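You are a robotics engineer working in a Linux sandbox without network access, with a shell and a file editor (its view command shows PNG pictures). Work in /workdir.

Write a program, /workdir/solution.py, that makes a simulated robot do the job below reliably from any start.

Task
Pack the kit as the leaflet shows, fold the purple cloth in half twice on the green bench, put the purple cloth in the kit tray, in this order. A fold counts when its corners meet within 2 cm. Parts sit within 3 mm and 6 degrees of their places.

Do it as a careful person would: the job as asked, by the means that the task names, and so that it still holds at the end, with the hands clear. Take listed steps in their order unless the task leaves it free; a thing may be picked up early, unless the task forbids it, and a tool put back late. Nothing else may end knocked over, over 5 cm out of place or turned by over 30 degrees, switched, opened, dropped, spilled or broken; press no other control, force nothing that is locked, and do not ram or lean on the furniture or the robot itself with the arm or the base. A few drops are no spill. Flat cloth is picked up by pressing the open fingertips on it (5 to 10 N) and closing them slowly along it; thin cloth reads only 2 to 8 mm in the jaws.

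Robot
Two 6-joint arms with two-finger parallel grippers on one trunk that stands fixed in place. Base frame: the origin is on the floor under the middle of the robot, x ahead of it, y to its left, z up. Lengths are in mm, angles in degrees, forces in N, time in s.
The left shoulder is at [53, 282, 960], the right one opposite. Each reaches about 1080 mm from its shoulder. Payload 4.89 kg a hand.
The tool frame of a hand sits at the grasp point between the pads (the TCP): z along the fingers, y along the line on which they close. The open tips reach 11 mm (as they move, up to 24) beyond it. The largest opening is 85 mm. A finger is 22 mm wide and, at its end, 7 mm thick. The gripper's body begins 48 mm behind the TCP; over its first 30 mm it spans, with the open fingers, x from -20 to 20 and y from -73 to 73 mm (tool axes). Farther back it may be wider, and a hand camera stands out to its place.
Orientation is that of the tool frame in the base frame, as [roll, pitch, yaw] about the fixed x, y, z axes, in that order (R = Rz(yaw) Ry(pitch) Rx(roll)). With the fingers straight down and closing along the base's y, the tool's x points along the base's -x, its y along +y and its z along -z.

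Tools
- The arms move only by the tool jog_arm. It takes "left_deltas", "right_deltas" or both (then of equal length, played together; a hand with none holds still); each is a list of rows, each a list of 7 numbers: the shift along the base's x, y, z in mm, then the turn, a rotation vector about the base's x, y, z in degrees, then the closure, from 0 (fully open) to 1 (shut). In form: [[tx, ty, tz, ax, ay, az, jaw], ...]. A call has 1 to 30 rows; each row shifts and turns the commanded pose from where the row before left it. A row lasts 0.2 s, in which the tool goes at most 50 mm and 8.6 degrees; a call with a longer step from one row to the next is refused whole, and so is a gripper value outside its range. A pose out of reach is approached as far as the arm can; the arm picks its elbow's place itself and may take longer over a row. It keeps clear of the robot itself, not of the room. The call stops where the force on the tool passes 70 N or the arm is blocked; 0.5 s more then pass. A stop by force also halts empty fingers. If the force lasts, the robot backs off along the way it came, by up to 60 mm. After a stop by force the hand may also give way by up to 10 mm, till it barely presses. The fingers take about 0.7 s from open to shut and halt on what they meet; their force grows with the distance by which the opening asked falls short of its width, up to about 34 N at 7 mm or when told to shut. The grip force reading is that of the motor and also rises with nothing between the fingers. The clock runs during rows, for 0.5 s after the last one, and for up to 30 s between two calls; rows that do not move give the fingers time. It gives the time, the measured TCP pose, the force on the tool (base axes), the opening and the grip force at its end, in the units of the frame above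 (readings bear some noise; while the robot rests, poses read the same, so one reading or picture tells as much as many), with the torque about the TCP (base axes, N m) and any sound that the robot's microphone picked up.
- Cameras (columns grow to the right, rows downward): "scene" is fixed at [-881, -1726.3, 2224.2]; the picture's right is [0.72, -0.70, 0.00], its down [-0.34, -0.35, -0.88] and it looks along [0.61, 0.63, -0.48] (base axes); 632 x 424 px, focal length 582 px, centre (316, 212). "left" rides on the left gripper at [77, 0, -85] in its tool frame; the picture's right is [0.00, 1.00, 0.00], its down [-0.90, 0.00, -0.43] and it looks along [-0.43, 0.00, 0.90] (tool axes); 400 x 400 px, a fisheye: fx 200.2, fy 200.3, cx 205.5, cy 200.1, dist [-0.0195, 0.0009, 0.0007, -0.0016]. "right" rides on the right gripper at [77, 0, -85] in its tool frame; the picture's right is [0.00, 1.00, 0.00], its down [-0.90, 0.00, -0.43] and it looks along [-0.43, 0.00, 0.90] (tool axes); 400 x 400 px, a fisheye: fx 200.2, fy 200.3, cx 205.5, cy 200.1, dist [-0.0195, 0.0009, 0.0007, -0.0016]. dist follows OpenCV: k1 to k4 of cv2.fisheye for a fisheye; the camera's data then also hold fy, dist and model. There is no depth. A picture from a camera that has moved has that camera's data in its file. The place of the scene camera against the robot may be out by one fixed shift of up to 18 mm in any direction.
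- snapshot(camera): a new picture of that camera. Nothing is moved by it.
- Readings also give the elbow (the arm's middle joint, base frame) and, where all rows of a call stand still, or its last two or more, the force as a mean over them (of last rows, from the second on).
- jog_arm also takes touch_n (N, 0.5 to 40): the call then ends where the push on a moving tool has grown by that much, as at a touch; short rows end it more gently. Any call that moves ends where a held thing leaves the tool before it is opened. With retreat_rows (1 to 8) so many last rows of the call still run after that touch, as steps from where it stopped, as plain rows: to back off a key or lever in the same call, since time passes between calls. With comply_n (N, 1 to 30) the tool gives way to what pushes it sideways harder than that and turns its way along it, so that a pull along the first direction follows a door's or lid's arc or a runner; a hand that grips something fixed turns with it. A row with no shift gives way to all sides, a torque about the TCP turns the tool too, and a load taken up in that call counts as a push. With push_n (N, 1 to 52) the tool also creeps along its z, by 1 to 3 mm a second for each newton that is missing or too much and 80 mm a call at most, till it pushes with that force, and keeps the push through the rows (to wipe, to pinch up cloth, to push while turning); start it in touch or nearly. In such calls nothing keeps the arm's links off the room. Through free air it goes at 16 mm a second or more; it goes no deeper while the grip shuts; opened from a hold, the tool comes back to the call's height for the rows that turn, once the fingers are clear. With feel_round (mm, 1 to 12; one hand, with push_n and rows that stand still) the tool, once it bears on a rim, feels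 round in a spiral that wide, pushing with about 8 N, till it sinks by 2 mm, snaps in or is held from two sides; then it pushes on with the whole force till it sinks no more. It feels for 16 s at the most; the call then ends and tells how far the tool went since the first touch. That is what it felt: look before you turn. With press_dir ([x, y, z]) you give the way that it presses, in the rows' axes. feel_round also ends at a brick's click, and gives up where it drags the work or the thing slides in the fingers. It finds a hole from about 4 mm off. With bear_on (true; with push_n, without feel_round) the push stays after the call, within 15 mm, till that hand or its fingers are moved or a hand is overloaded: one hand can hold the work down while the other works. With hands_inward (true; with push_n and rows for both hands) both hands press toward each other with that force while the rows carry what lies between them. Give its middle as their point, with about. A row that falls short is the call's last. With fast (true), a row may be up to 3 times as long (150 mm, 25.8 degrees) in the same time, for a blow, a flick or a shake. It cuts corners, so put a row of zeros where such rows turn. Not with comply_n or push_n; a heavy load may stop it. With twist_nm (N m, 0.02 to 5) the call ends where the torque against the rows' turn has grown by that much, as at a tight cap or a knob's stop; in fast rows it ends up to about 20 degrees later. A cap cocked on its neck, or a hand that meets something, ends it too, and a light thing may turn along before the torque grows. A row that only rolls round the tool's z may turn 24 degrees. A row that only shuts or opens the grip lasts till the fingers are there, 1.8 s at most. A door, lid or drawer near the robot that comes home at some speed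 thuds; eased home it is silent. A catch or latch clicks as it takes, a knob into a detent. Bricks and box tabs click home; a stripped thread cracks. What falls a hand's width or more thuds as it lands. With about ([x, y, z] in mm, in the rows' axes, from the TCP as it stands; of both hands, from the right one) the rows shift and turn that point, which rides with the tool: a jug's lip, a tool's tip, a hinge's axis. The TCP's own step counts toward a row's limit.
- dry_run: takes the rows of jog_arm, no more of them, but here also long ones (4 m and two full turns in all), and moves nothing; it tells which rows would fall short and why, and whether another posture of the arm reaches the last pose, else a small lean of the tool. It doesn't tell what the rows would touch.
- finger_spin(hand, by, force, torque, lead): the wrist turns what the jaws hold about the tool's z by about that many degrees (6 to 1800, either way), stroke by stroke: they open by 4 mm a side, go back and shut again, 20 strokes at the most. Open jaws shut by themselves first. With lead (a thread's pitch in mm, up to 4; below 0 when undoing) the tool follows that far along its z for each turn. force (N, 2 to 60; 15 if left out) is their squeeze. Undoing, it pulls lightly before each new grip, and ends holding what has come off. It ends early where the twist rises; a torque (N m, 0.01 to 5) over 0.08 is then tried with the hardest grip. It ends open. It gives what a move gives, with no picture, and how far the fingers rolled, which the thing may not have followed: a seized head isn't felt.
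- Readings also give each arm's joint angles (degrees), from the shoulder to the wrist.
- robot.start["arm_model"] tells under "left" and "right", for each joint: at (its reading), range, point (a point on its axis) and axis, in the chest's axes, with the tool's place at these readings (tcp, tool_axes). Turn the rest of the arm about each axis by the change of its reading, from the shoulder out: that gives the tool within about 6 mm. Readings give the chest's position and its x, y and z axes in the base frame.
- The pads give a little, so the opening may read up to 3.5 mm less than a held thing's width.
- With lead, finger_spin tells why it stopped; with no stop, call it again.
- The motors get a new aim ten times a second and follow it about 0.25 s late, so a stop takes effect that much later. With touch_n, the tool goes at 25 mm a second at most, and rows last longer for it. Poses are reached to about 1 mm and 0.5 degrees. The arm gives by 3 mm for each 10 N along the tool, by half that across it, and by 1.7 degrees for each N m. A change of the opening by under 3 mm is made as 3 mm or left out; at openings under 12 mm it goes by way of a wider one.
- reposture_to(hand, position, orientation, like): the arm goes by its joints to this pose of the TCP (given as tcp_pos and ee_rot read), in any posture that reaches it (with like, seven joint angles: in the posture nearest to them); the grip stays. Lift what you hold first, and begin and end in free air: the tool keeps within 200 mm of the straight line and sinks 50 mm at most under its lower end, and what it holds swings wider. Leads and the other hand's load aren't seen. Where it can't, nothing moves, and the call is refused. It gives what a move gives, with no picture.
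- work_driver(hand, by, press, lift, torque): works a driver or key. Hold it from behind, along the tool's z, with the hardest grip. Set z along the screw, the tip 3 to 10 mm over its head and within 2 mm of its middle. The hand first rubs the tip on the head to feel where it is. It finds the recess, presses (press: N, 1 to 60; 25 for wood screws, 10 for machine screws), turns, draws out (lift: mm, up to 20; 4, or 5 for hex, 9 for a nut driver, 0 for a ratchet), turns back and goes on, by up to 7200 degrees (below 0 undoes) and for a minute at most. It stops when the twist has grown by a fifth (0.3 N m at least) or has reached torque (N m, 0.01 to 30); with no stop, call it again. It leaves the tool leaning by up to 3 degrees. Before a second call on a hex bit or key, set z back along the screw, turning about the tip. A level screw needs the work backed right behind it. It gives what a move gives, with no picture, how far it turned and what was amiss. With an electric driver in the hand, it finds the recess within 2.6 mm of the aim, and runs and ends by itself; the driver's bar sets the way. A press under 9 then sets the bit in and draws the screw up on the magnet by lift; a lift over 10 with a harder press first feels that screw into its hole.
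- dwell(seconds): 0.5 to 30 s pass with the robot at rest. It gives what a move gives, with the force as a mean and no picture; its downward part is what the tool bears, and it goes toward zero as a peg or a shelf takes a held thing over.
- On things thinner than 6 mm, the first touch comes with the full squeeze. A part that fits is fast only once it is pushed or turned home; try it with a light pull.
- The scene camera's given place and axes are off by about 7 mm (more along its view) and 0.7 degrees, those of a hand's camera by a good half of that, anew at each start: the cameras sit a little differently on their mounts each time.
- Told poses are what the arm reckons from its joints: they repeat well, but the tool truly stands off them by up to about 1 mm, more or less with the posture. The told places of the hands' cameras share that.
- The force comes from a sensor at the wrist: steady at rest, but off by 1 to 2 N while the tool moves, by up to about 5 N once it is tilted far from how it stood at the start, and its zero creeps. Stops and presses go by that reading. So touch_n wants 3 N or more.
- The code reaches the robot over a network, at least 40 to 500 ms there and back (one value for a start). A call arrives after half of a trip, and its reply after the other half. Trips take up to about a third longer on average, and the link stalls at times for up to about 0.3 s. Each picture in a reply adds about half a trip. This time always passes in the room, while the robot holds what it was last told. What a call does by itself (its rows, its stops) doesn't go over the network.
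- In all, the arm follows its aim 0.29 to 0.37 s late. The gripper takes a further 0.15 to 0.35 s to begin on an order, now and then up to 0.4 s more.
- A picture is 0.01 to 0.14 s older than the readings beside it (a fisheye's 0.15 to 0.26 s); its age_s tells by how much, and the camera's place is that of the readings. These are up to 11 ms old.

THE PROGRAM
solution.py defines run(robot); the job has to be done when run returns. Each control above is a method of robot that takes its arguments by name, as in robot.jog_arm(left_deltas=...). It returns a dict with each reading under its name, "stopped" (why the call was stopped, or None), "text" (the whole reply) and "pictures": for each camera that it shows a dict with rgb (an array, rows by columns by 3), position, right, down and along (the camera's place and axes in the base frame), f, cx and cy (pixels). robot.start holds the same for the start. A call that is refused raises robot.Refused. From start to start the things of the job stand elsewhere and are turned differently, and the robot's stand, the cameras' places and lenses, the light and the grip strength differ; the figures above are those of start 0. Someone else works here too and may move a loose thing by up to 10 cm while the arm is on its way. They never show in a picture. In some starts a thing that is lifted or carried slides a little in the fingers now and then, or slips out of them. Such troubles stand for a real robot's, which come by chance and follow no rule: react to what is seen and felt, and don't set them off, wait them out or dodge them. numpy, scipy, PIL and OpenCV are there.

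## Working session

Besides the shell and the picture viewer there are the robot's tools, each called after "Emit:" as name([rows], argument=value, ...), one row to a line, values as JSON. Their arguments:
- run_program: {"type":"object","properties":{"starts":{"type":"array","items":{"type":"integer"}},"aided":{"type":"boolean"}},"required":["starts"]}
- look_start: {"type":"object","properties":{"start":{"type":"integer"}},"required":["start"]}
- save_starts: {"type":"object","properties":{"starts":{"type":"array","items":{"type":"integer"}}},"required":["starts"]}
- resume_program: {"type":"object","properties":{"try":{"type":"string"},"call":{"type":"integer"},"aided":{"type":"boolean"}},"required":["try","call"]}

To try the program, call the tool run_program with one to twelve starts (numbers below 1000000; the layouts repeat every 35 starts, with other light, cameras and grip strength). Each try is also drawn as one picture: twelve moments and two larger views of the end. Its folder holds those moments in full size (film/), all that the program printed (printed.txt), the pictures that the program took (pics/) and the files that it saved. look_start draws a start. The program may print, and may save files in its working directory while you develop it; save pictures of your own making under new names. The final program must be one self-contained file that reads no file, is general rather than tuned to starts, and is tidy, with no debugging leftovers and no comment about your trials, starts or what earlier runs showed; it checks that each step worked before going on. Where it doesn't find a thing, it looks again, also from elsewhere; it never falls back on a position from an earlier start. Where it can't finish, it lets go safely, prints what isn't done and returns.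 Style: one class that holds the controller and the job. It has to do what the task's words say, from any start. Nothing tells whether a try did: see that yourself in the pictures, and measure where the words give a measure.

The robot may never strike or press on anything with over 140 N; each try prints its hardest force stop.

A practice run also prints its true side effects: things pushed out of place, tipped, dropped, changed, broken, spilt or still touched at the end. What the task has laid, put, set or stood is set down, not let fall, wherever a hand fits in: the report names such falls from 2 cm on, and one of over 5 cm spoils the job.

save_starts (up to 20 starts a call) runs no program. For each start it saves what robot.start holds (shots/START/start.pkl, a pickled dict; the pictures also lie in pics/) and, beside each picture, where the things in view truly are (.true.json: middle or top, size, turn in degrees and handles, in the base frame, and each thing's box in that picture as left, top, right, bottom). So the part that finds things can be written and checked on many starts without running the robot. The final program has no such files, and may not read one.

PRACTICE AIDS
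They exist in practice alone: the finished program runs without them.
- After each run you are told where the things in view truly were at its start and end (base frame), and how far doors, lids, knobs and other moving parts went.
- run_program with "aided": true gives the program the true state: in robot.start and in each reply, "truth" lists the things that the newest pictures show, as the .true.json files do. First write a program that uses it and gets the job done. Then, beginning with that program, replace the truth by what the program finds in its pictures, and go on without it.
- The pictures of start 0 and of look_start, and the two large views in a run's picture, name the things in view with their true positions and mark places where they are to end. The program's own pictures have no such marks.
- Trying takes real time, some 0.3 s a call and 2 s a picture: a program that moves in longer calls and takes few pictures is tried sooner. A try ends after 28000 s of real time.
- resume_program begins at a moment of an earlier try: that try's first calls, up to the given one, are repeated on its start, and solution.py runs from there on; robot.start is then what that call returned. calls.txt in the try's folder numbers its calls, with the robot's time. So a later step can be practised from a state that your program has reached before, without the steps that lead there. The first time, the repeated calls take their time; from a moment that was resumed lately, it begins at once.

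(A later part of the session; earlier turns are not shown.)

```bash
cd /workdir; cat src/p4_survey* src/p5_kit* src/p9_run*
```

```text
    # ------------------------------------------------------------------ the tray, the parts, the leaflet

    def find_row(self, view):
        """The rack's five holes, or the tubes in them, in a row; None if not all of them show."""
        middle = view.origin[:2] + view.axes[2, :2] * 100
        points = self.find_holes(view, middle, 340)
        if any(part.seated and part.kind == "tube" for part in self.parts):
            points += [xy for xy, _ in self.find_tops(view, "tube", TRAY_FLOOR, middle, 340)]
        for first, last in combinations(points, 2):
            if abs(np.linalg.norm(last - first) / np.ptp(SLOTS_U) - 1) < 0.1:
                row = np.linspace(first, last, 5)
                misses = np.linalg.norm(row[:, None] - np.array(points), axis=-1)
                if misses.min(1).max() < 4:
                    return np.array(points)[misses.argmin(1)]
        return None

    def compartment_side(self, view, row):
        """The side of the row on which the tray goes on for the longer way: 1 left, -1 right, 0 unclear."""
        along = unit(row[-1] - row[0])
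        across = np.array([-along[1], along[0]])
        wood = np.median(warmth(self.sample(view, at((row[1:] + row[:-1])[None] / 2, RACK_TOP))))

        def wooden(us, side):
            spots = row[2] + np.array(us)[:, None, None] * along + side * np.arange(115, 180, 8)[:, None] * across
            return np.mean(warmth(self.sample(view, at(spots, TRAY_RIM))) > wood - 0.35)

        left, right = (wooden((-90, -45, 0, 45, 90), side) - wooden((-130, 130), side) for side in (1, -1))
        return np.sign(left - right) if max(left, right) > 0.7 and abs(left - right) > 0.25 else 0

    def set_tray(self, middle, yaw):
        self.tray_middle, self.tray_axes = np.asarray(middle), heading(np.array([yaw, yaw + 90]))

    def find_tray(self, hand):
        """Looks over the bench till the rack shows; gives the view and the row of holes in it."""
        axes = attitude(50, 25, 180) if hand == "right" else attitude(-10, 10)
        places = [(790, 40, 1040), (700, 120, 1040), (830, 150, 1040), (720, -80, 1040), (850, -40, 1000)]
        if self.tray_middle is not None:
            places.insert(0, (*self.tray_middle - [10, 30 if hand == "right" else -30], 1020))
        for place in places:
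            view = self.look_from(hand, place, axes)
            row = self.find_row(view)
            side = 0 if row is None else self.compartment_side(view, row)
            if side:
                row = row[::-1] if side > 0 else row
                yaw = bearing(row[-1] - row[0])
                self.set_tray(row.mean(0) - KINDS["tube"]["row_v"] * heading(yaw + 90), yaw)
                return view, row
        raise Failure("the kit tray is not to be seen")

    def calibrate(self, hand):
        """Finds how the hand's camera sits on its mount, from views of the rack from several sides."""
        if hand == "right":
            sides = [((-10, -40, 950), attitude(100, 30, 180)), ((-20, -30, 950), attitude(45, 42, 180)),
                     ((-60, 30, 990), attitude(60, 10, 180))]
        else:
            sides = [((-10, 110, 970), attitude(-90, 10)), ((-110, 40, 960), attitude(-10, 10)),
                     ((-70, -40, 1000), attitude(35, 0))]
        sights = [self.find_tray(hand)]
        for offset, axes in sides * 2:
            view = self.look_from(hand, at(self.slot_place("tube", 2), 0) + offset, axes)
            row = self.find_row(view)
            if row is not None and (row[-1] - row[0]) @ self.tray_axes[0] < 0:
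                row = row[::-1]
            if row is not None and np.linalg.norm(row[2] - sights[0][1][2]) < 14:
                sights.append((view, row))
            else:
                again = self.find_tray(hand)
                if np.linalg.norm(again[1][2] - sights[0][1][2]) > 4:       # the tray has been moved
                    sights = [again]
            if len(sights) == 4:
                break
        rays = [(at(row, self.row_levels()) - view.origin) @ view.axes.T for view, row in sights]

        def misfit(x):
            self.set_tray(x[6:8], x[8])
            misses = [x[:6] / [4, 4, 7, 0.4, 0.4, 0.4]]
            for (view, _), ray in zip(sights, rays):
                origin, axes = self.remount(view.origin, view.axes, x[:6])
                ray = ray @ axes
                seen = origin[:2] + ray[:, :2] * ((self.row_levels() - origin[2]) / ray[:, 2])[:, None]
                off = seen - self.slot_place("tube", np.arange(5))
                misses += [off.mean(0) / 0.4, (off - off.mean(0)).ravel() / 0.25]
            return np.concatenate(misses)

        start = np.r_[np.zeros(6), self.tray_middle, bearing(self.tray_axes[0])]
        found = least_squares(misfit, start, loss="soft_l1").x
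        self.set_tray(found[6:8], found[8])
        self.mount[hand] = self.mount[hand] + found[:6]

    def row_levels(self):
        """The level of what shows in each slot of the tubes' row: the hole's rim or a tube's top."""
        levels = np.full(5, RACK_TOP)
        for part in self.parts:
            if part.seated and part.kind == "tube":
                levels[part.slot] = part.top
        return levels

    def track_tray(self, view, near):
        """Corrects the tray's place from the holes and parts that show around a point of it."""
        marks = [("hole", self.slot_place("tube", slot), RACK_TOP, 1.0)
                 for slot in np.flatnonzero(self.row_levels() == RACK_TOP)]
        marks += [(part.kind, self.slot_place(part.kind, part.slot), part.top, 0.1)
                  for part in self.parts if part.seated]
        pairs = [(xy, self.fit_circle(view, kind, xy, z), trust / (1 + (np.linalg.norm(xy - near) / 80) ** 2))
                 for kind, xy, z, trust in marks]
        pairs = [pair for pair in pairs if pair[1] is not None]
        if len(pairs) < 2:
            return False
        expected, seen, weight = (np.array(column) for column in zip(*pairs))
        was, now = np.average(expected, 0, weight), np.average(seen, 0, weight)
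        a, b = expected - was, seen - now
        angle = np.arctan2(weight @ (a[:, 0] * b[:, 1] - a[:, 1] * b[:, 0]), weight @ (a * b).sum(1) + 600)
        spin = turn(UP, np.degrees(angle))[:2, :2]
        if np.average(np.linalg.norm(a @ spin.T - b, axis=1), weights=weight) > 1.5:
            return False
        self.set_tray(now + spin @ (self.tray_middle - was), bearing(self.tray_axes[0]) + np.degrees(angle))
        for part in self.parts:
            if part.seated:
                part.xy = self.slot_place(part.kind, part.slot)
        return True

    def standing_parts(self, view, foot=BENCH):
        """The parts that stand upright on a level, well inside the view."""
        middle = view.origin[:2] + view.axes[2, :2] * 60
        found = [Part(kind, colour, xy, foot) for kind in KINDS
                 for xy, colour in self.find_tops(view, kind, foot, middle, 1.15 * (view.origin[2] - foot))]

        def is_side_of(part, other):
            body = (view.origin[:2] - other.xy) * other.height / (view.origin[2] - foot)
            share = np.clip((part.xy - other.xy) @ body / (body @ body + 1e-6), 0, 1)
            return (part.kind == "tube" and (share > 0 or other.kind == "spool")
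                    and np.linalg.norm(other.xy + share * body - part.xy) < other.radius + 3)

        def on_level(part):
            return (np.abs(self.tray_axes @ (part.xy - self.tray_middle)) < TRAY_HALF).all() == (foot > BENCH)

        return [part for part in found if on_level(part)
                and np.linalg.norm(part.xy - view.origin[:2]) < 1.1 * (view.origin[2] - part.top)
                and not any(other is not part and is_side_of(part, other) for other in found)]

    def survey(self):
        """Looks over the bench's right end from one place after another.

        After each look it yields the view and the parts that two views so far agree on.
        """
        once, twice = [], []
        for place, toward in (((760, -190, 1060), 25), ((790, -290, 1010), 80), ((720, -90, 1010), 40),
                              ((870, -190, 1010), 35), ((660, -260, 1010), 25), ((780, -420, 1010), 60),
                              ((840, -300, 990), 25), ((840, -90, 990), 60), ((680, -150, 990), 90)):
            view = self.look_from("right", place, attitude(toward, 25, 180))
            seen = self.standing_parts(view)
            for part in seen:
                if any(self.alike(part, other) and np.linalg.norm(part.xy - other.xy) < 6 for other in once):
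                    twice = [other for other in twice if not self.alike(part, other)
                             and np.linalg.norm(part.xy - other.xy) > 20] + [part]
            once += seen
            yield view, twice

    def find_parts(self):
        """Finds the five spools and the five tubes; gives the views that it took."""
        views = []
        for view, parts in self.survey():
            views.append(view)
            if all(sum(part.kind == kind for part in parts) == 5 for kind in KINDS):
                self.parts = parts
                return views
        raise Failure("five spools and five tubes are not to be seen")

    def find_again(self, part):
        """Looks for a part that is not where it was, and notes where the other loose ones are now."""
        for _, parts in self.survey():
            found = False
            for seen in parts:
                known = min((other for other in self.parts if other.kind == seen.kind),
                            key=lambda other: self.colour_gap(seen, other))
                if not known.seated:
                    known.xy, known.foot = seen.xy, seen.foot
                    found |= known is part
            if found:
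                return
        raise Failure(f"a {part.kind} is lost")

    @staticmethod
    def colour_gap(part, other):
        return np.linalg.norm((part.colour - other.colour) * [1, 0.6, 0.8])

    def alike(self, part, other):
        return part.kind == other.kind and self.colour_gap(part, other) < 0.33

    def find_drawing(self, view):
        """The leaflet's drawing of the kit from above: its place, and its colours by kind and slot."""
        lean = np.radians(LEAFLET_LEAN)
        right, up = np.array([0.0, -1.0, 0.0]), np.array([np.sin(lean), 0.0, np.cos(lean)])
        corner = np.array([(self.leaflet_foot or 980) - 40 * np.tan(lean), view.origin[1] + 330, BENCH - 40])

        def in_room(pixels):
            return corner + pixels[..., :1] * right + pixels[..., 1:] * up

        page = self.sample(view, in_room(np.stack(np.meshgrid(np.arange(660.0), np.arange(380.0)), -1)))
        warm = cv2.GaussianBlur(warmth(page), (0, 0), 1)
        light = page.min(-1)
        brown = (warm - np.median(warm[light >= np.percentile(light, 85)]) > 0.24) & (page.max(-1) > 35)
        brown = cv2.morphologyEx(brown.astype(np.uint8), cv2.MORPH_OPEN, np.ones((3, 3)))
        for outline in cv2.findContours(brown, cv2.RETR_EXTERNAL, cv2.CHAIN_APPROX_SIMPLE)[0]:
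            hull = cv2.convexHull(outline)
            middle, size, angle = cv2.minAreaRect(hull)
            if not (50 < min(size) < 130 and abs(max(size) / min(size) - 1.3) < 0.2
                    and cv2.contourArea(hull) > 0.88 * size[0] * size[1]):
                continue
            box = cv2.boxPoints((middle, size, angle))
            box = hull[np.linalg.norm(hull[:, 0] - box[:, None], axis=-1).argmin(1), 0].astype(np.float32)
            for start in range(4):
                corners = np.roll(box, start, 0)
                if np.linalg.norm(corners[1] - corners[0]) > np.linalg.norm(corners[2] - corners[1]):
                    continue
                to_page = cv2.getPerspectiveTransform(
                    np.float32(TRAY_HALF * [[-1, -1], [1, -1], [1, 1], [-1, 1]]), corners)

                def dots(v, radius, warp=to_page):
                    spots = np.c_[SLOTS_U, np.full(5, v)][:, None] + radius * heading(np.arange(0, 360, 20))
                    return np.median(self.sample(view, in_room(cv2.perspectiveTransform(spots, warp))), 1)

                rack, tubes = dots(79, 4), dots(KINDS["tube"]["row_v"], 3)
                spools = dots(KINDS["spool"]["row_v"], 10)
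                if (np.ptp(chroma(rack), axis=0).max() < 0.2
                        and np.linalg.norm(chroma(tubes) - chroma(rack), axis=1).min() > 0.2):
                    ray = in_room(np.array(middle)) - view.origin
                    place = view.origin + ray * (BENCH + 56 - view.origin[2]) / ray[2]
                    return place, {"tube": np.c_[chroma(tubes), np.zeros(5)],
                                   "spool": np.c_[chroma(spools), np.log(spools.mean(1) / rack.mean(1))]}
        return None

    def read_leaflet(self, views):
        """Gives each part its slot, by the colours in the leaflet's drawing of the kit from above."""
        sights = [sight for sight in map(self.find_drawing, views) if sight]
        place = sights[0][0] if sights else np.array([1000.0, -170.0, BENCH + 56])
        for offset in ((-125, -20, 170), (-130, -70, 170), (-130, 40, 180), (-190, -130, 230), (-190, 110, 230)):
            sight = self.find_drawing(self.look_from("right", place + offset, attitude(25, 55, 180)))
            if sight is None:
                continue
            self.leaflet_foot = sight[0][0] - 56 * np.tan(np.radians(LEAFLET_LEAN))
            agreement = []
            for kind, drawn in sight[1].items():
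                parts = [part for part in self.parts if part.kind == kind]
                drawn, real = (c - c.mean(0) for c in (drawn, np.array([part.colour for part in parts])))
                likeness = real @ drawn.T / np.linalg.norm(real) / np.linalg.norm(drawn)
                rows, slots = linear_sum_assignment(likeness, maximize=True)
                agreement.append(likeness[rows, slots].sum())
                for part, slot in zip(parts, slots):
                    part.slot = int(slot)
            self.dbg = agreement
            if min(agreement) > 0.85:
                return
        raise Failure("the leaflet cannot be read")

    # ------------------------------------------------------------------ packing the kit

    def park(self, hand):
        self.rise(hand, CARRY + 30)
        self.go(hand, *PARKED[hand], 85)

    def rise(self, hand, level):
        here = self.pose(hand)[0]
        return here[2] >= level or self.go(hand, at(here, level), step=30)

    def spot_part(self, view, part, radius):
        """The middle of a part's top if it shows within some distance of where it should be."""
        for xy, colour in self.find_tops(view, part.kind, part.foot, part.xy, radius + 20):
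            seen = Part(part.kind, colour, xy)
            known = min((other for other in self.parts if other.kind == part.kind),
                        key=lambda other: self.colour_gap(seen, other))
            if known is part and np.linalg.norm(xy - part.xy) < radius:
                return xy
        return None

    def take(self, hand, part, axes, grip):
        """Closes the fingers on a standing part and lifts it; False if it is not there."""
        def tcp(above=0.0):
            return at(part.xy, part.top + above) - axes @ grip

        opening = 2 * (part.radius + JAW_PLAY)
        self.rise(hand, CARRY + 30)
        self.go(hand, at(tcp(), CARRY + 35), axes, opening + 20)
        xy = self.spot_part(self.look(hand), part, 12)
        if xy is None:
            return False
        part.xy = xy
        self.go(hand, tcp(28), axes, opening, rows=3)
        xy = self.spot_part(self.look(hand), part, 5)
        if xy is None:
            return False
        part.xy = xy
        self.go(hand, tcp(28), axes)
        if not self.go(hand, tcp(), axes, step=5, touch_n=6):
            self.rise(hand, CARRY + 30)
            return False
        self.settle(hand, tcp(), axes)
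        self.go(hand, gap=0)
        if abs(self.reading[hand + "_finger_gap"] - 2 * part.radius) > 4:
            self.go(hand, gap=opening)
            self.rise(hand, CARRY + 30)
            return False
        return self.go(hand, tcp(CARRY - part.foot), step=25)

    def holds(self, hand, part):
        return self.reading[hand + "_finger_gap"] > 2 * part.radius - 6

    def insert(self, hand, part, axes, grip):
        """Stands the held part on its peg or in its hole and lets go; False if it is lost on the way."""
        seat = KINDS[part.kind]["seat"]
        behind = heading(bearing(axes[:, 0]))       # stop short of the rack, so that the part does not hide it
        for distance in (85, 120, 60):
            self.go(hand, at(self.slot_place("tube", part.slot) - distance * behind, CARRY + part.height)
                    - axes @ grip, axes, step=35)
            view = self.look(hand)
            if not self.holds(hand, part):
                return False
            if self.track_tray(view, self.slot_place(part.kind, part.slot)):
                break
            self.find_tray(hand)
        else:
            raise Failure("the rack is not to be made out")
        here, turned = self.pose(hand)
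        top = here + turned @ grip
        xy = self.fit_circle(view, part.kind, top, top[2])
        self.dbg = None if xy is None else (xy - top[:2]).round(1)
        if xy is not None:
            grip = turned.T @ (at(xy, top[2]) - here)

        def tcp(foot):
            return at(self.slot_place(part.kind, part.slot), foot + part.height) - axes @ grip

        entry = (PEG_TOP if part.kind == "spool" else RACK_TOP) + 5
        self.play({hand: (tcp(CARRY), axes, None)}, {hand: (tcp(entry), axes, None)}, step=20)
        self.settle(hand, tcp(entry), axes)
        self.go(hand, tcp(seat - 3), axes, step=3, touch_n=5)
        self.note("down", hand, self.pose(hand)[0] - tcp(seat))
        if self.pose(hand)[0][2] > tcp(seat + 4)[2] and self.holds(hand, part):
            self.go(hand, rows=10, push_n=8, press_dir=[0, 0, -1], feel_round=4)
            self.note("felt", hand, self.pose(hand)[0] - tcp(seat))
        self.release(hand, part)
        return True

    def release(self, hand, part):
        self.go(hand, gap=2 * (part.radius + JAW_PLAY))
        self.go(hand, self.pose(hand)[0] + 55 * UP, step=20)

    def is_seated(self, hand, part):
        """Checks by sight that the part stands in its slot, and notes that."""
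        placed = Part(part.kind, part.colour, self.slot_place(part.kind, part.slot), KINDS[part.kind]["seat"])
        xy = self.fit_circle(self.look(hand), part.kind, placed.xy, placed.top)
        self.note("seated", hand, None if xy is None else self.tray_axes @ (xy - placed.xy))
        if xy is not None and np.linalg.norm(xy - placed.xy) < 3.5:
            part.xy, part.foot, part.seated = placed.xy, placed.foot, True
        return part.seated

    def use(self, hand):
        """Gets the other hand out of the way."""
        if hand != self.busy:
            self.park(self.busy)
            self.busy = hand

    def hand_over(self, part):
        """Stands a part in the tray's empty compartment, where the other hand can take it over."""
        for u, v in ((-40, -40), (0, -50), (-40, -70), (30, -60), (-70, -60)):
            there = Part(part.kind, part.colour, self.on_tray(u, v), TRAY_FLOOR, part.slot)
            plan = self.plan_transfer("right", part, there.xy, there.foot)
            if plan and self.plan_packing("left", there):
                take, put, grip = plan
                self.use("right")
                if not self.take("right", part, take, grip):
                    return False
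                self.go("right", at(there.xy, CARRY + part.height) - put @ grip, put, step=35)
                self.go("right", at(there.xy, there.top + 12) - put @ grip, put, step=20)
                held = self.holds("right", part)
                self.go("right", at(there.xy, there.top - 3) - put @ grip, put, step=3, touch_n=5)
                self.release("right", part)
                part.xy, part.foot = there.xy, there.foot
                return held
        raise Failure(f"no hand can bring a {part.kind} to its place")

    def plan_packing(self, hand, part):
        return self.plan_transfer(hand, part, self.slot_place(part.kind, part.slot), KINDS[part.kind]["seat"])

    def pack_part(self, part):
        for _ in range(6):
            hand, plan = next(((hand, plan) for hand in ("right", "left") if (plan := self.plan_packing(hand, part))),
                              (None, None))
            if plan is None:
                if self.hand_over(part):
                    continue
            else:
                take, put, grip = plan
                self.use(hand)
                if (self.take(hand, part, take, grip) and self.insert(hand, part, put, grip)
                        and self.is_seated(hand, part)):
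                    return
            self.use("right")
            self.go("right", gap=85)
            self.find_again(part)
        raise Failure(f"a {part.kind} does not go into its place")

    def pack_kit(self):
        self.calibrate("left")
        self.play({"left": (*PARKED["left"], None), "right": ([700, -220, 1000], attitude(-70, 0), None)},
                  {"right": ([720, -100, 980], attitude(50, 25, 180), None)})
        self.calibrate("right")
        self.read_leaflet(self.find_parts())
        for kind in KINDS:
            for part in sorted((part for part in self.parts if part.kind == kind),
                               key=lambda part: -self.slot_place(kind, part.slot)[1]):
                self.pack_part(part)
        self.use("left")

    # ------------------------------------------------------------------ the job

    def let_go(self):
        """Sets down what a hand may hold, opens the hands and lifts them clear."""
        for hand in HANDS:
            here = self.pose(hand)[0]
            if self.gap[hand] < 1 and self.reading[hand + "_finger_gap"] > 0.7 and here[2] > BENCH + 30:
                self.go(hand, at(here, BENCH + 30), step=5, touch_n=5)
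            self.go(hand, gap=max(self.gap[hand], 45))
            if self.edge is not None and here[2] < BENCH:
                self.go(hand, self.pose(hand)[0] - 90 * self.pose(hand)[1][:, 2], step=20)
            self.rise(hand, CARRY + 80)

    def work(self):
        steps = {"packing the kit": self.pack_kit, "folding the cloth": self.fold_cloth,
                 "putting the cloth in the tray": self.stow_cloth}
        for number, step in enumerate(steps.values()):
            try:
                step()
            except (Failure, self.robot.Refused) as trouble:
                print(f"Not done: {', '.join(list(steps)[number:])} ({trouble}).")
                self.let_go()
                return
        print("The kit is packed, and the folded cloth lies in the tray.")


def run(robot):
    KitPacker(robot).work()
```

```bash
cd /workdir; cat src/p6_cloth_see* src/p7_cloth* | head -260
```

```text
    # ------------------------------------------------------------------ seeing the cloth

    @staticmethod
    def purple(image):
        tint = chroma(image)
        return (tint[..., 1] > np.maximum(tint[..., 0], 0.26)) & (tint[..., 0] > 0)

    def cloth_outline(self, view, points, least=4000):
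        """Those of a plane's grid of points that lie on the cloth's outline; None if no cloth shows."""
        image = self.sample(view, points)
        tint, purple = chroma(image), self.purple(image)
        labels = ndimage.label(cv2.morphologyEx(purple.astype(np.uint8), cv2.MORPH_CLOSE, disc(6)))[0]
        body = labels == np.bincount(labels[purple], minlength=2)[1:].argmax() + 1
        if body.sum() < least:
            return None
        bench = (tint[..., 0] < -0.15) & (tint[..., 1] > -0.45)
        blue = image[..., 2] - image[..., 1] * (np.exp(np.median(tint[bench, 1])) if bench.sum() > 200 else 0.85)
        hem = (cv2.dilate(body.astype(np.uint8), disc(9)) > 0) & (blue > 0.45 * np.median(blue[body & purple]))
        whole = cv2.morphologyEx((body | hem).astype(np.uint8), cv2.MORPH_CLOSE, disc(3))
        outline = max(cv2.findContours(whole, cv2.RETR_EXTERNAL, cv2.CHAIN_APPROX_NONE)[0], key=cv2.contourArea)
        return points[outline[:, 0, 1], outline[:, 0, 0]]

    @staticmethod
    def corner(outline, direction):
        """The corner of an outline that points in a direction."""
        reach = outline @ direction
        return np.average(outline, 0, np.exp(reach - reach.max())) + 4.0 * direction

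    def cloth_corners(self, view, middle, half, z=CLOTH_TOP):
        """The corners of the lying cloth: near left, near right, far right, far left; or None."""
        outline = self.cloth_outline(view, at(plan_grid(middle, half), z))
        if outline is None or np.abs(outline[:, :2] - middle[:2]).max() > half - 2:
            return None
        yaw = (cv2.minAreaRect(outline[:, :2].astype(np.float32))[2] + 45) % 90 - 45
        return np.array([self.corner(outline[:, :2], way) for way in heading(yaw + np.array([135, 225, 315, 45]))])

    def see_cloth(self, near=None, height=240):
        """The corners of the cloth on the bench, from a view that is right above it and shows all of it."""
        places = [] if near is None else [at(near, BENCH + height) - [15, 0, 0]]
        places += [(800, 400, 1060), (720, 300, 1080), (760, 540, 1080), (880, 330, 1040)]
        self.go("left", gap=85)
        for place in places:
            for _ in range(3):
                view = self.look_from("left", place, attitude(0, 0))
                corners = self.cloth_corners(view, view.origin, 330)
                if corners is None:
                    break
                middle, nearest = corners.mean(0), corners[:, 0].min()
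                if (np.linalg.norm(middle - view.origin[:2]) < 70
                        and view.origin[0] - nearest < 0.61 * (view.origin[2] - BENCH)):
                    return corners
                place = (min(middle[0], nearest + 0.5 * height), middle[1], BENCH + height)
        raise Failure("the cloth is not to be seen")

    def stripes_lie_across(self, corners):
        """Whether the newest view shows the open cloth's stripes running from left to right."""
        share = np.linspace(0.1, 0.9, 160)[:, None]
        left, right = (corners[near] + share * (corners[far] - corners[near]) for near, far in ((0, 3), (1, 2)))
        light = self.sample(self.view, at(left[:, None] + share * (right - left)[:, None], CLOTH_TOP))[..., 1]
        return np.abs(np.diff(light, axis=0)).mean() > np.abs(np.diff(light, axis=1)).mean()

    def find_edge(self, y):
        """Finds how far ahead the bench's near edge is, from right above it."""
        x = 615.0
        for shift in (0, 60, -60, 120):
            view = self.look_from("left", (x, y + shift, 960), attitude(0, 0))
            image, grid = self.plan_view(view, BENCH, view.origin, 130)
            green = chroma(image).sum(-1) < -0.2
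            green &= chroma(image)[..., 0] < -0.12
            if green.mean() < 0.05:
                x += 60
                continue
            level = image[..., 1] - image[..., 0]
            top = ndimage.binary_opening(level > 0.4 * np.median(level[green]), np.ones((7, 1)))
            starts = grid[top.argmax(0), 0, 0][top.any(0)]
            x = float(np.percentile(starts, 30))
            if abs(x - view.origin[0]) < 40 and np.mean(np.abs(starts - x) < 4) > 0.35:
                self.edge = x - EDGE_BAND
                return
        raise Failure("the bench's edge is not to be seen")

    def see_flap(self, y):
        """How far left the outermost stripe is, of the cloth's end that hangs over the bench's edge near y."""
        for back, aside in ((120, 0), (130, 25), (110, -20)):
            view = self.look_from("left", (self.edge - back, y + aside, 875), attitude(0, 0))
            ys = y + np.arange(-60, 61.0)
            points = np.stack(np.broadcast_arrays(self.edge - 3, ys[:, None], BENCH - np.arange(16, 32.0)), -1)
            band = self.sample(view, points).mean(1)
            cloth = ndimage.binary_opening(chroma(band)[:, 1] > 0.2, np.ones(15))
            light = ndimage.white_tophat(band[:, 1] + band[:, 2], 11) * ndimage.binary_dilation(cloth, iterations=9)
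            stripes, count = ndimage.label(light > 0.4 * light.max())
            if count and not cloth[-10]:
                return float(np.average(ys, weights=light * (stripes == count)))
        raise Failure("the hanging end of the cloth is not to be seen")

    def see_corner(self, view, near, way):
        """The corner of the lying cloth that should be near a point and point along a bearing, or None."""
        outline = self.cloth_outline(view, at(plan_grid(near, 40), CLOTH_TOP), 300)
        corner = None if outline is None else self.corner(outline[:, :2], heading(way))
        return corner if corner is not None and np.abs(corner - near).max() < 30 else None

    # ------------------------------------------------------------------ handling the cloth

    @staticmethod
    def tips_at(point, axes, gap=None):
        """A hand's part of a leg that puts the middle of its shut fingertips at a point."""
        return np.asarray(point, float) - FINGER_TIP * axes[:, 2], axes, gap

    def lowest_tip_at(self, point, axes, gap=None):
        """As tips_at, but for the lower edge of the fingertips of a leaning hand."""
        return self.tips_at(point + 11 * np.clip(axes[2, 0] / 0.2, -1, 1) * axes[:, 0], axes, gap)

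    def steepest(self, hand, point, toward, lean, roll):
        """Tool axes that lean by so much, or by as much more as the fingertips need to get to a point."""
        while lean < 48 and not self.in_reach(hand, *self.tips_at(point, attitude(toward, lean, roll))[:2]):
            lean += 3
        return attitude(toward, lean, roll)

    def press(self, spots, gap, force, level):
        """Sets open fingertips down on the cloth; spots maps hands to (xy, axes)."""
        self.play(*({hand: self.lowest_tip_at(at(xy, z), axes, gap) for hand, (xy, axes) in spots.items()}
                    for z in (level + 45, level)), step=40)
        for _ in range(3):
            self.play({**dict.fromkeys(spots, (None, None, None)), "rows": 10}, push_n=force, press_dir=DOWNWARD)
            if all(self.reading[hand + "_contact_force"][2] > force - 4 for hand in spots):
                break

    def pinch(self, spots, gap, level, rows):
        """Pinches the cloth up off the bench, and tells whether each hand has some of it."""
        self.press(spots, gap, 8, level)
        self.play({**dict.fromkeys(spots, (None, None, 0)), "rows": rows}, push_n=8, press_dir=DOWNWARD)
        self.play({**{hand: (self.pose(hand)[0] + 4 * UP, None, None) for hand in spots}, "rows": 3}, {"rows": 2})
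        return self.has_cloth(*spots)

    def has_cloth(self, *hands):
        return all(0.7 < self.reading[hand + "_finger_gap"] < 15 for hand in hands)

    def unpinch(self, hands, gap):
        """Lets a pinched fold go and smooths it out."""
        self.play({**dict.fromkeys(hands, (None, None, None)), "rows": 6}, push_n=6, press_dir=DOWNWARD)
        self.play({**dict.fromkeys(hands, (None, None, gap)), "rows": 8}, push_n=6, press_dir=DOWNWARD)
        self.play({hand: (self.pose(hand)[0] + 70 * UP, None, None) for hand in hands}, step=20)

    def slide(self, start, yaw, path, end_yaw, level=CLOTH_TOP, gap=80):
        """Presses the left fingertips on the cloth and slides it along a path, turning it on the way."""
        self.go("left", at(start, 850), attitude(yaw, 0), gap)
        self.press({"left": (start, attitude(yaw, 0))}, gap, 7, level)
        z = self.pose("left")[0][2]
        yaws = np.linspace(yaw, end_yaw, len(path) + 1)[1:]
        self.play(*({"left": (at(xy, z), attitude(way, 0), None)} for xy, way in zip(path, yaws)),
                  step=12, twist=3.5, push_n=7, press_dir=DOWNWARD)
        self.go("left", at(self.pose("left")[0], 800), step=40)

    def tray_wall(self):
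        """How far to the left the tray reaches."""
        return self.on_tray(*(TRAY_HALF * [[1, 1], [1, -1], [-1, 1], [-1, -1]]).T)[:, 1].max()

    def first_fold_legs(self, spots, ahead):
        """The way of the pinched middle of the cloth: up till both halves hang, then down toward the robot."""
        across = np.cross(UP, at(ahead, 0))
        return [{hand: self.lowest_tip_at(at(xy + forward * ahead, BENCH + up), turn(across, -pitch) @ axes)
                 for hand, (xy, axes) in spots.items()}
                for forward, up, pitch in ((0, 20, 0), (10, 60, 8), (40, 145, 20), (40, 118, 20), (-20, 96, 30),
                                           (-85, 32, 45), (-105, 10, 45))]

    def plan_first_fold(self):
        """Where the cloth's middle is to lie, how it is to be turned, and how the right hand leans
        to get to it over the packed tray."""
        best, shape = (-np.inf, None), self.hand_shape(32)
        for yaw, nearer, aside, lean in product((0, -10, -20), (0, 22), range(0, 72, 8), range(10, 50, 2)):
            ahead, left = heading(yaw), heading(yaw + 90)
            xy = np.array([self.edge + CLOTH / 2 + 5 - nearer, self.tray_wall() + 28 - CLOTH / 2 * ahead[1] + aside])
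            axes = attitude(yaw + 90, lean, 180)
            cost = 0.02 * aside + 0.05 * lean + 0.25 * nearer - 0.3 * yaw
            if 10 - cost <= best[0]:
                continue
            poses = [self.lowest_tip_at(at(xy + forward * ahead, BENCH), axes) for forward in (0, 20)]
            poses += [leg["right"] for leg in self.first_fold_legs({"right": (xy, axes)}, ahead)]
            if all(self.in_reach("right", *pose[:2]) for pose in poses):
                worth = min(10, *(self.clearance(None, xy, pose[0] + shape @ pose[1].T) for pose in poses)) - cost
                if worth > best[0]:
                    best = (worth, (xy + (CLOTH / 2 - 14) * left, yaw, lean))
        if best[1] is None:
            raise Failure("the tray leaves no room to fold the cloth within reach")
        return best[1]

    @staticmethod
    def yaw_of(corners):
        return bearing(corners[0] + corners[3] - corners[1] - corners[2]) - 90

    @staticmethod
    def sides_of(corners):
        """The lengths of the left, near, right and far side."""
        return np.linalg.norm(corners - np.roll(corners, 1, 0), axis=1)

    def pull_out(self, corners):
        """Draws a ridge out of the open cloth, by the far or left end of the side that it has shortened."""
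        sides = self.sides_of(corners)
        other, end = sorted(corners[[sides.argmin() - 1, sides.argmin()]], key=sum)
        start, yaw = end + 55 * unit(corners.mean(0) - end), self.yaw_of(corners)
        self.slide(start, yaw, [start + (CLOTH - sides.min() + 12) * unit(end - other)], yaw, gap=30)

    def lay_out(self, middle, yaw, near):
        """Slides the open cloth till it lies flat around a point, with its stripes along the first fold
        and turned as asked; gives its corners."""
        for _ in range(9):
            corners = self.see_cloth(near)
            near, now, sides = corners.mean(0), self.yaw_of(corners), self.sides_of(corners)
            if np.abs(sides - CLOTH).max() > 100:
                raise Failure("the cloth does not lie open")
            if sides.min() < CLOTH - 14 - 0.3 * max(0, self.edge - corners[:, 0].min()):       # overhang droops
                self.note("ridge", "left", sides)
                self.pull_out(corners)
            elif not self.stripes_lie_across(corners):
                free = np.array([self.edge + 185, max(near[1], self.tray_wall() + 195)])
                self.slide(near, now - 45, [0.3 * near + 0.7 * free] + [free] * 4, 45, BENCH - 3)
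                near = free
            elif np.linalg.norm(near - middle) > 9 or abs(now - yaw) > 4:
                way = bearing(middle - near)        # draw it by its leading part, since pushing raises ridges
                self.slide(near + 55 * heading(way), now, [middle + 55 * heading(way + yaw - now)], yaw, BENCH - 3)
                near = middle
            else:
                return corners
        raise Failure("the cloth cannot be laid out for folding")

    def fold_once(self, near):
        """Pinches the cloth at both ends of its middle line, lifts it and lays it down doubled."""
        middle, turned, lean = self.plan_first_fold()
        for _ in range(3):
            corners = self.lay_out(middle, turned, near)
            yaw = self.yaw_of(corners)
            ahead, left = heading(yaw), heading(yaw + 90)
            spots = {"left": (corners[[0, 3]].mean(0) - 10 * left, attitude(yaw - 90, 8)),
                     "right": (corners[[1, 2]].mean(0) + 14 * left + 1.5 * ahead, attitude(yaw + 90, lean, 180))}
            over = {hand: self.lowest_tip_at(at(xy, BENCH + 130), axes, 32) for hand, (xy, axes) in spots.items()}
            self.play({"left": (at(middle + [-20, 150], 920), attitude(-45, 0), None),
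                       "right": ([640, 0, 970], attitude(60, lean, 180), None)}, over)
            if self.pinch(spots, 32, BENCH + 5, 6):
                legs = self.first_fold_legs(spots, ahead)
                self.play(legs[0], step=15)
                if self.halves_match(corners):
                    break
            self.unpinch(HANDS, 32)
            self.park("right")
            near = middle
        else:
            raise Failure("the cloth cannot be pinched up")
        self.play(*legs[1:3], step=15)
        self.probe("top1")
        self.play(*legs[3:], step=12)
        self.probe("down1")
        self.play({**dict.fromkeys(HANDS, (None, None, 16)), "rows": 2})
        self.play(*({hand: (self.pose(hand)[0] + at(-back * ahead, up), None, None) for hand in HANDS}
                    for back, up in ((25, 6), (40, 60), (40, 130))), step=15)
        self.park("right")
        strip = self.see_cloth(middle - 40 * ahead)
        if np.abs(self.sides_of(strip) - CLOTH * np.array([0.5, 1, 0.5, 1])).max() > 45:
            raise Failure("the first fold has not come out right")
        return strip
```

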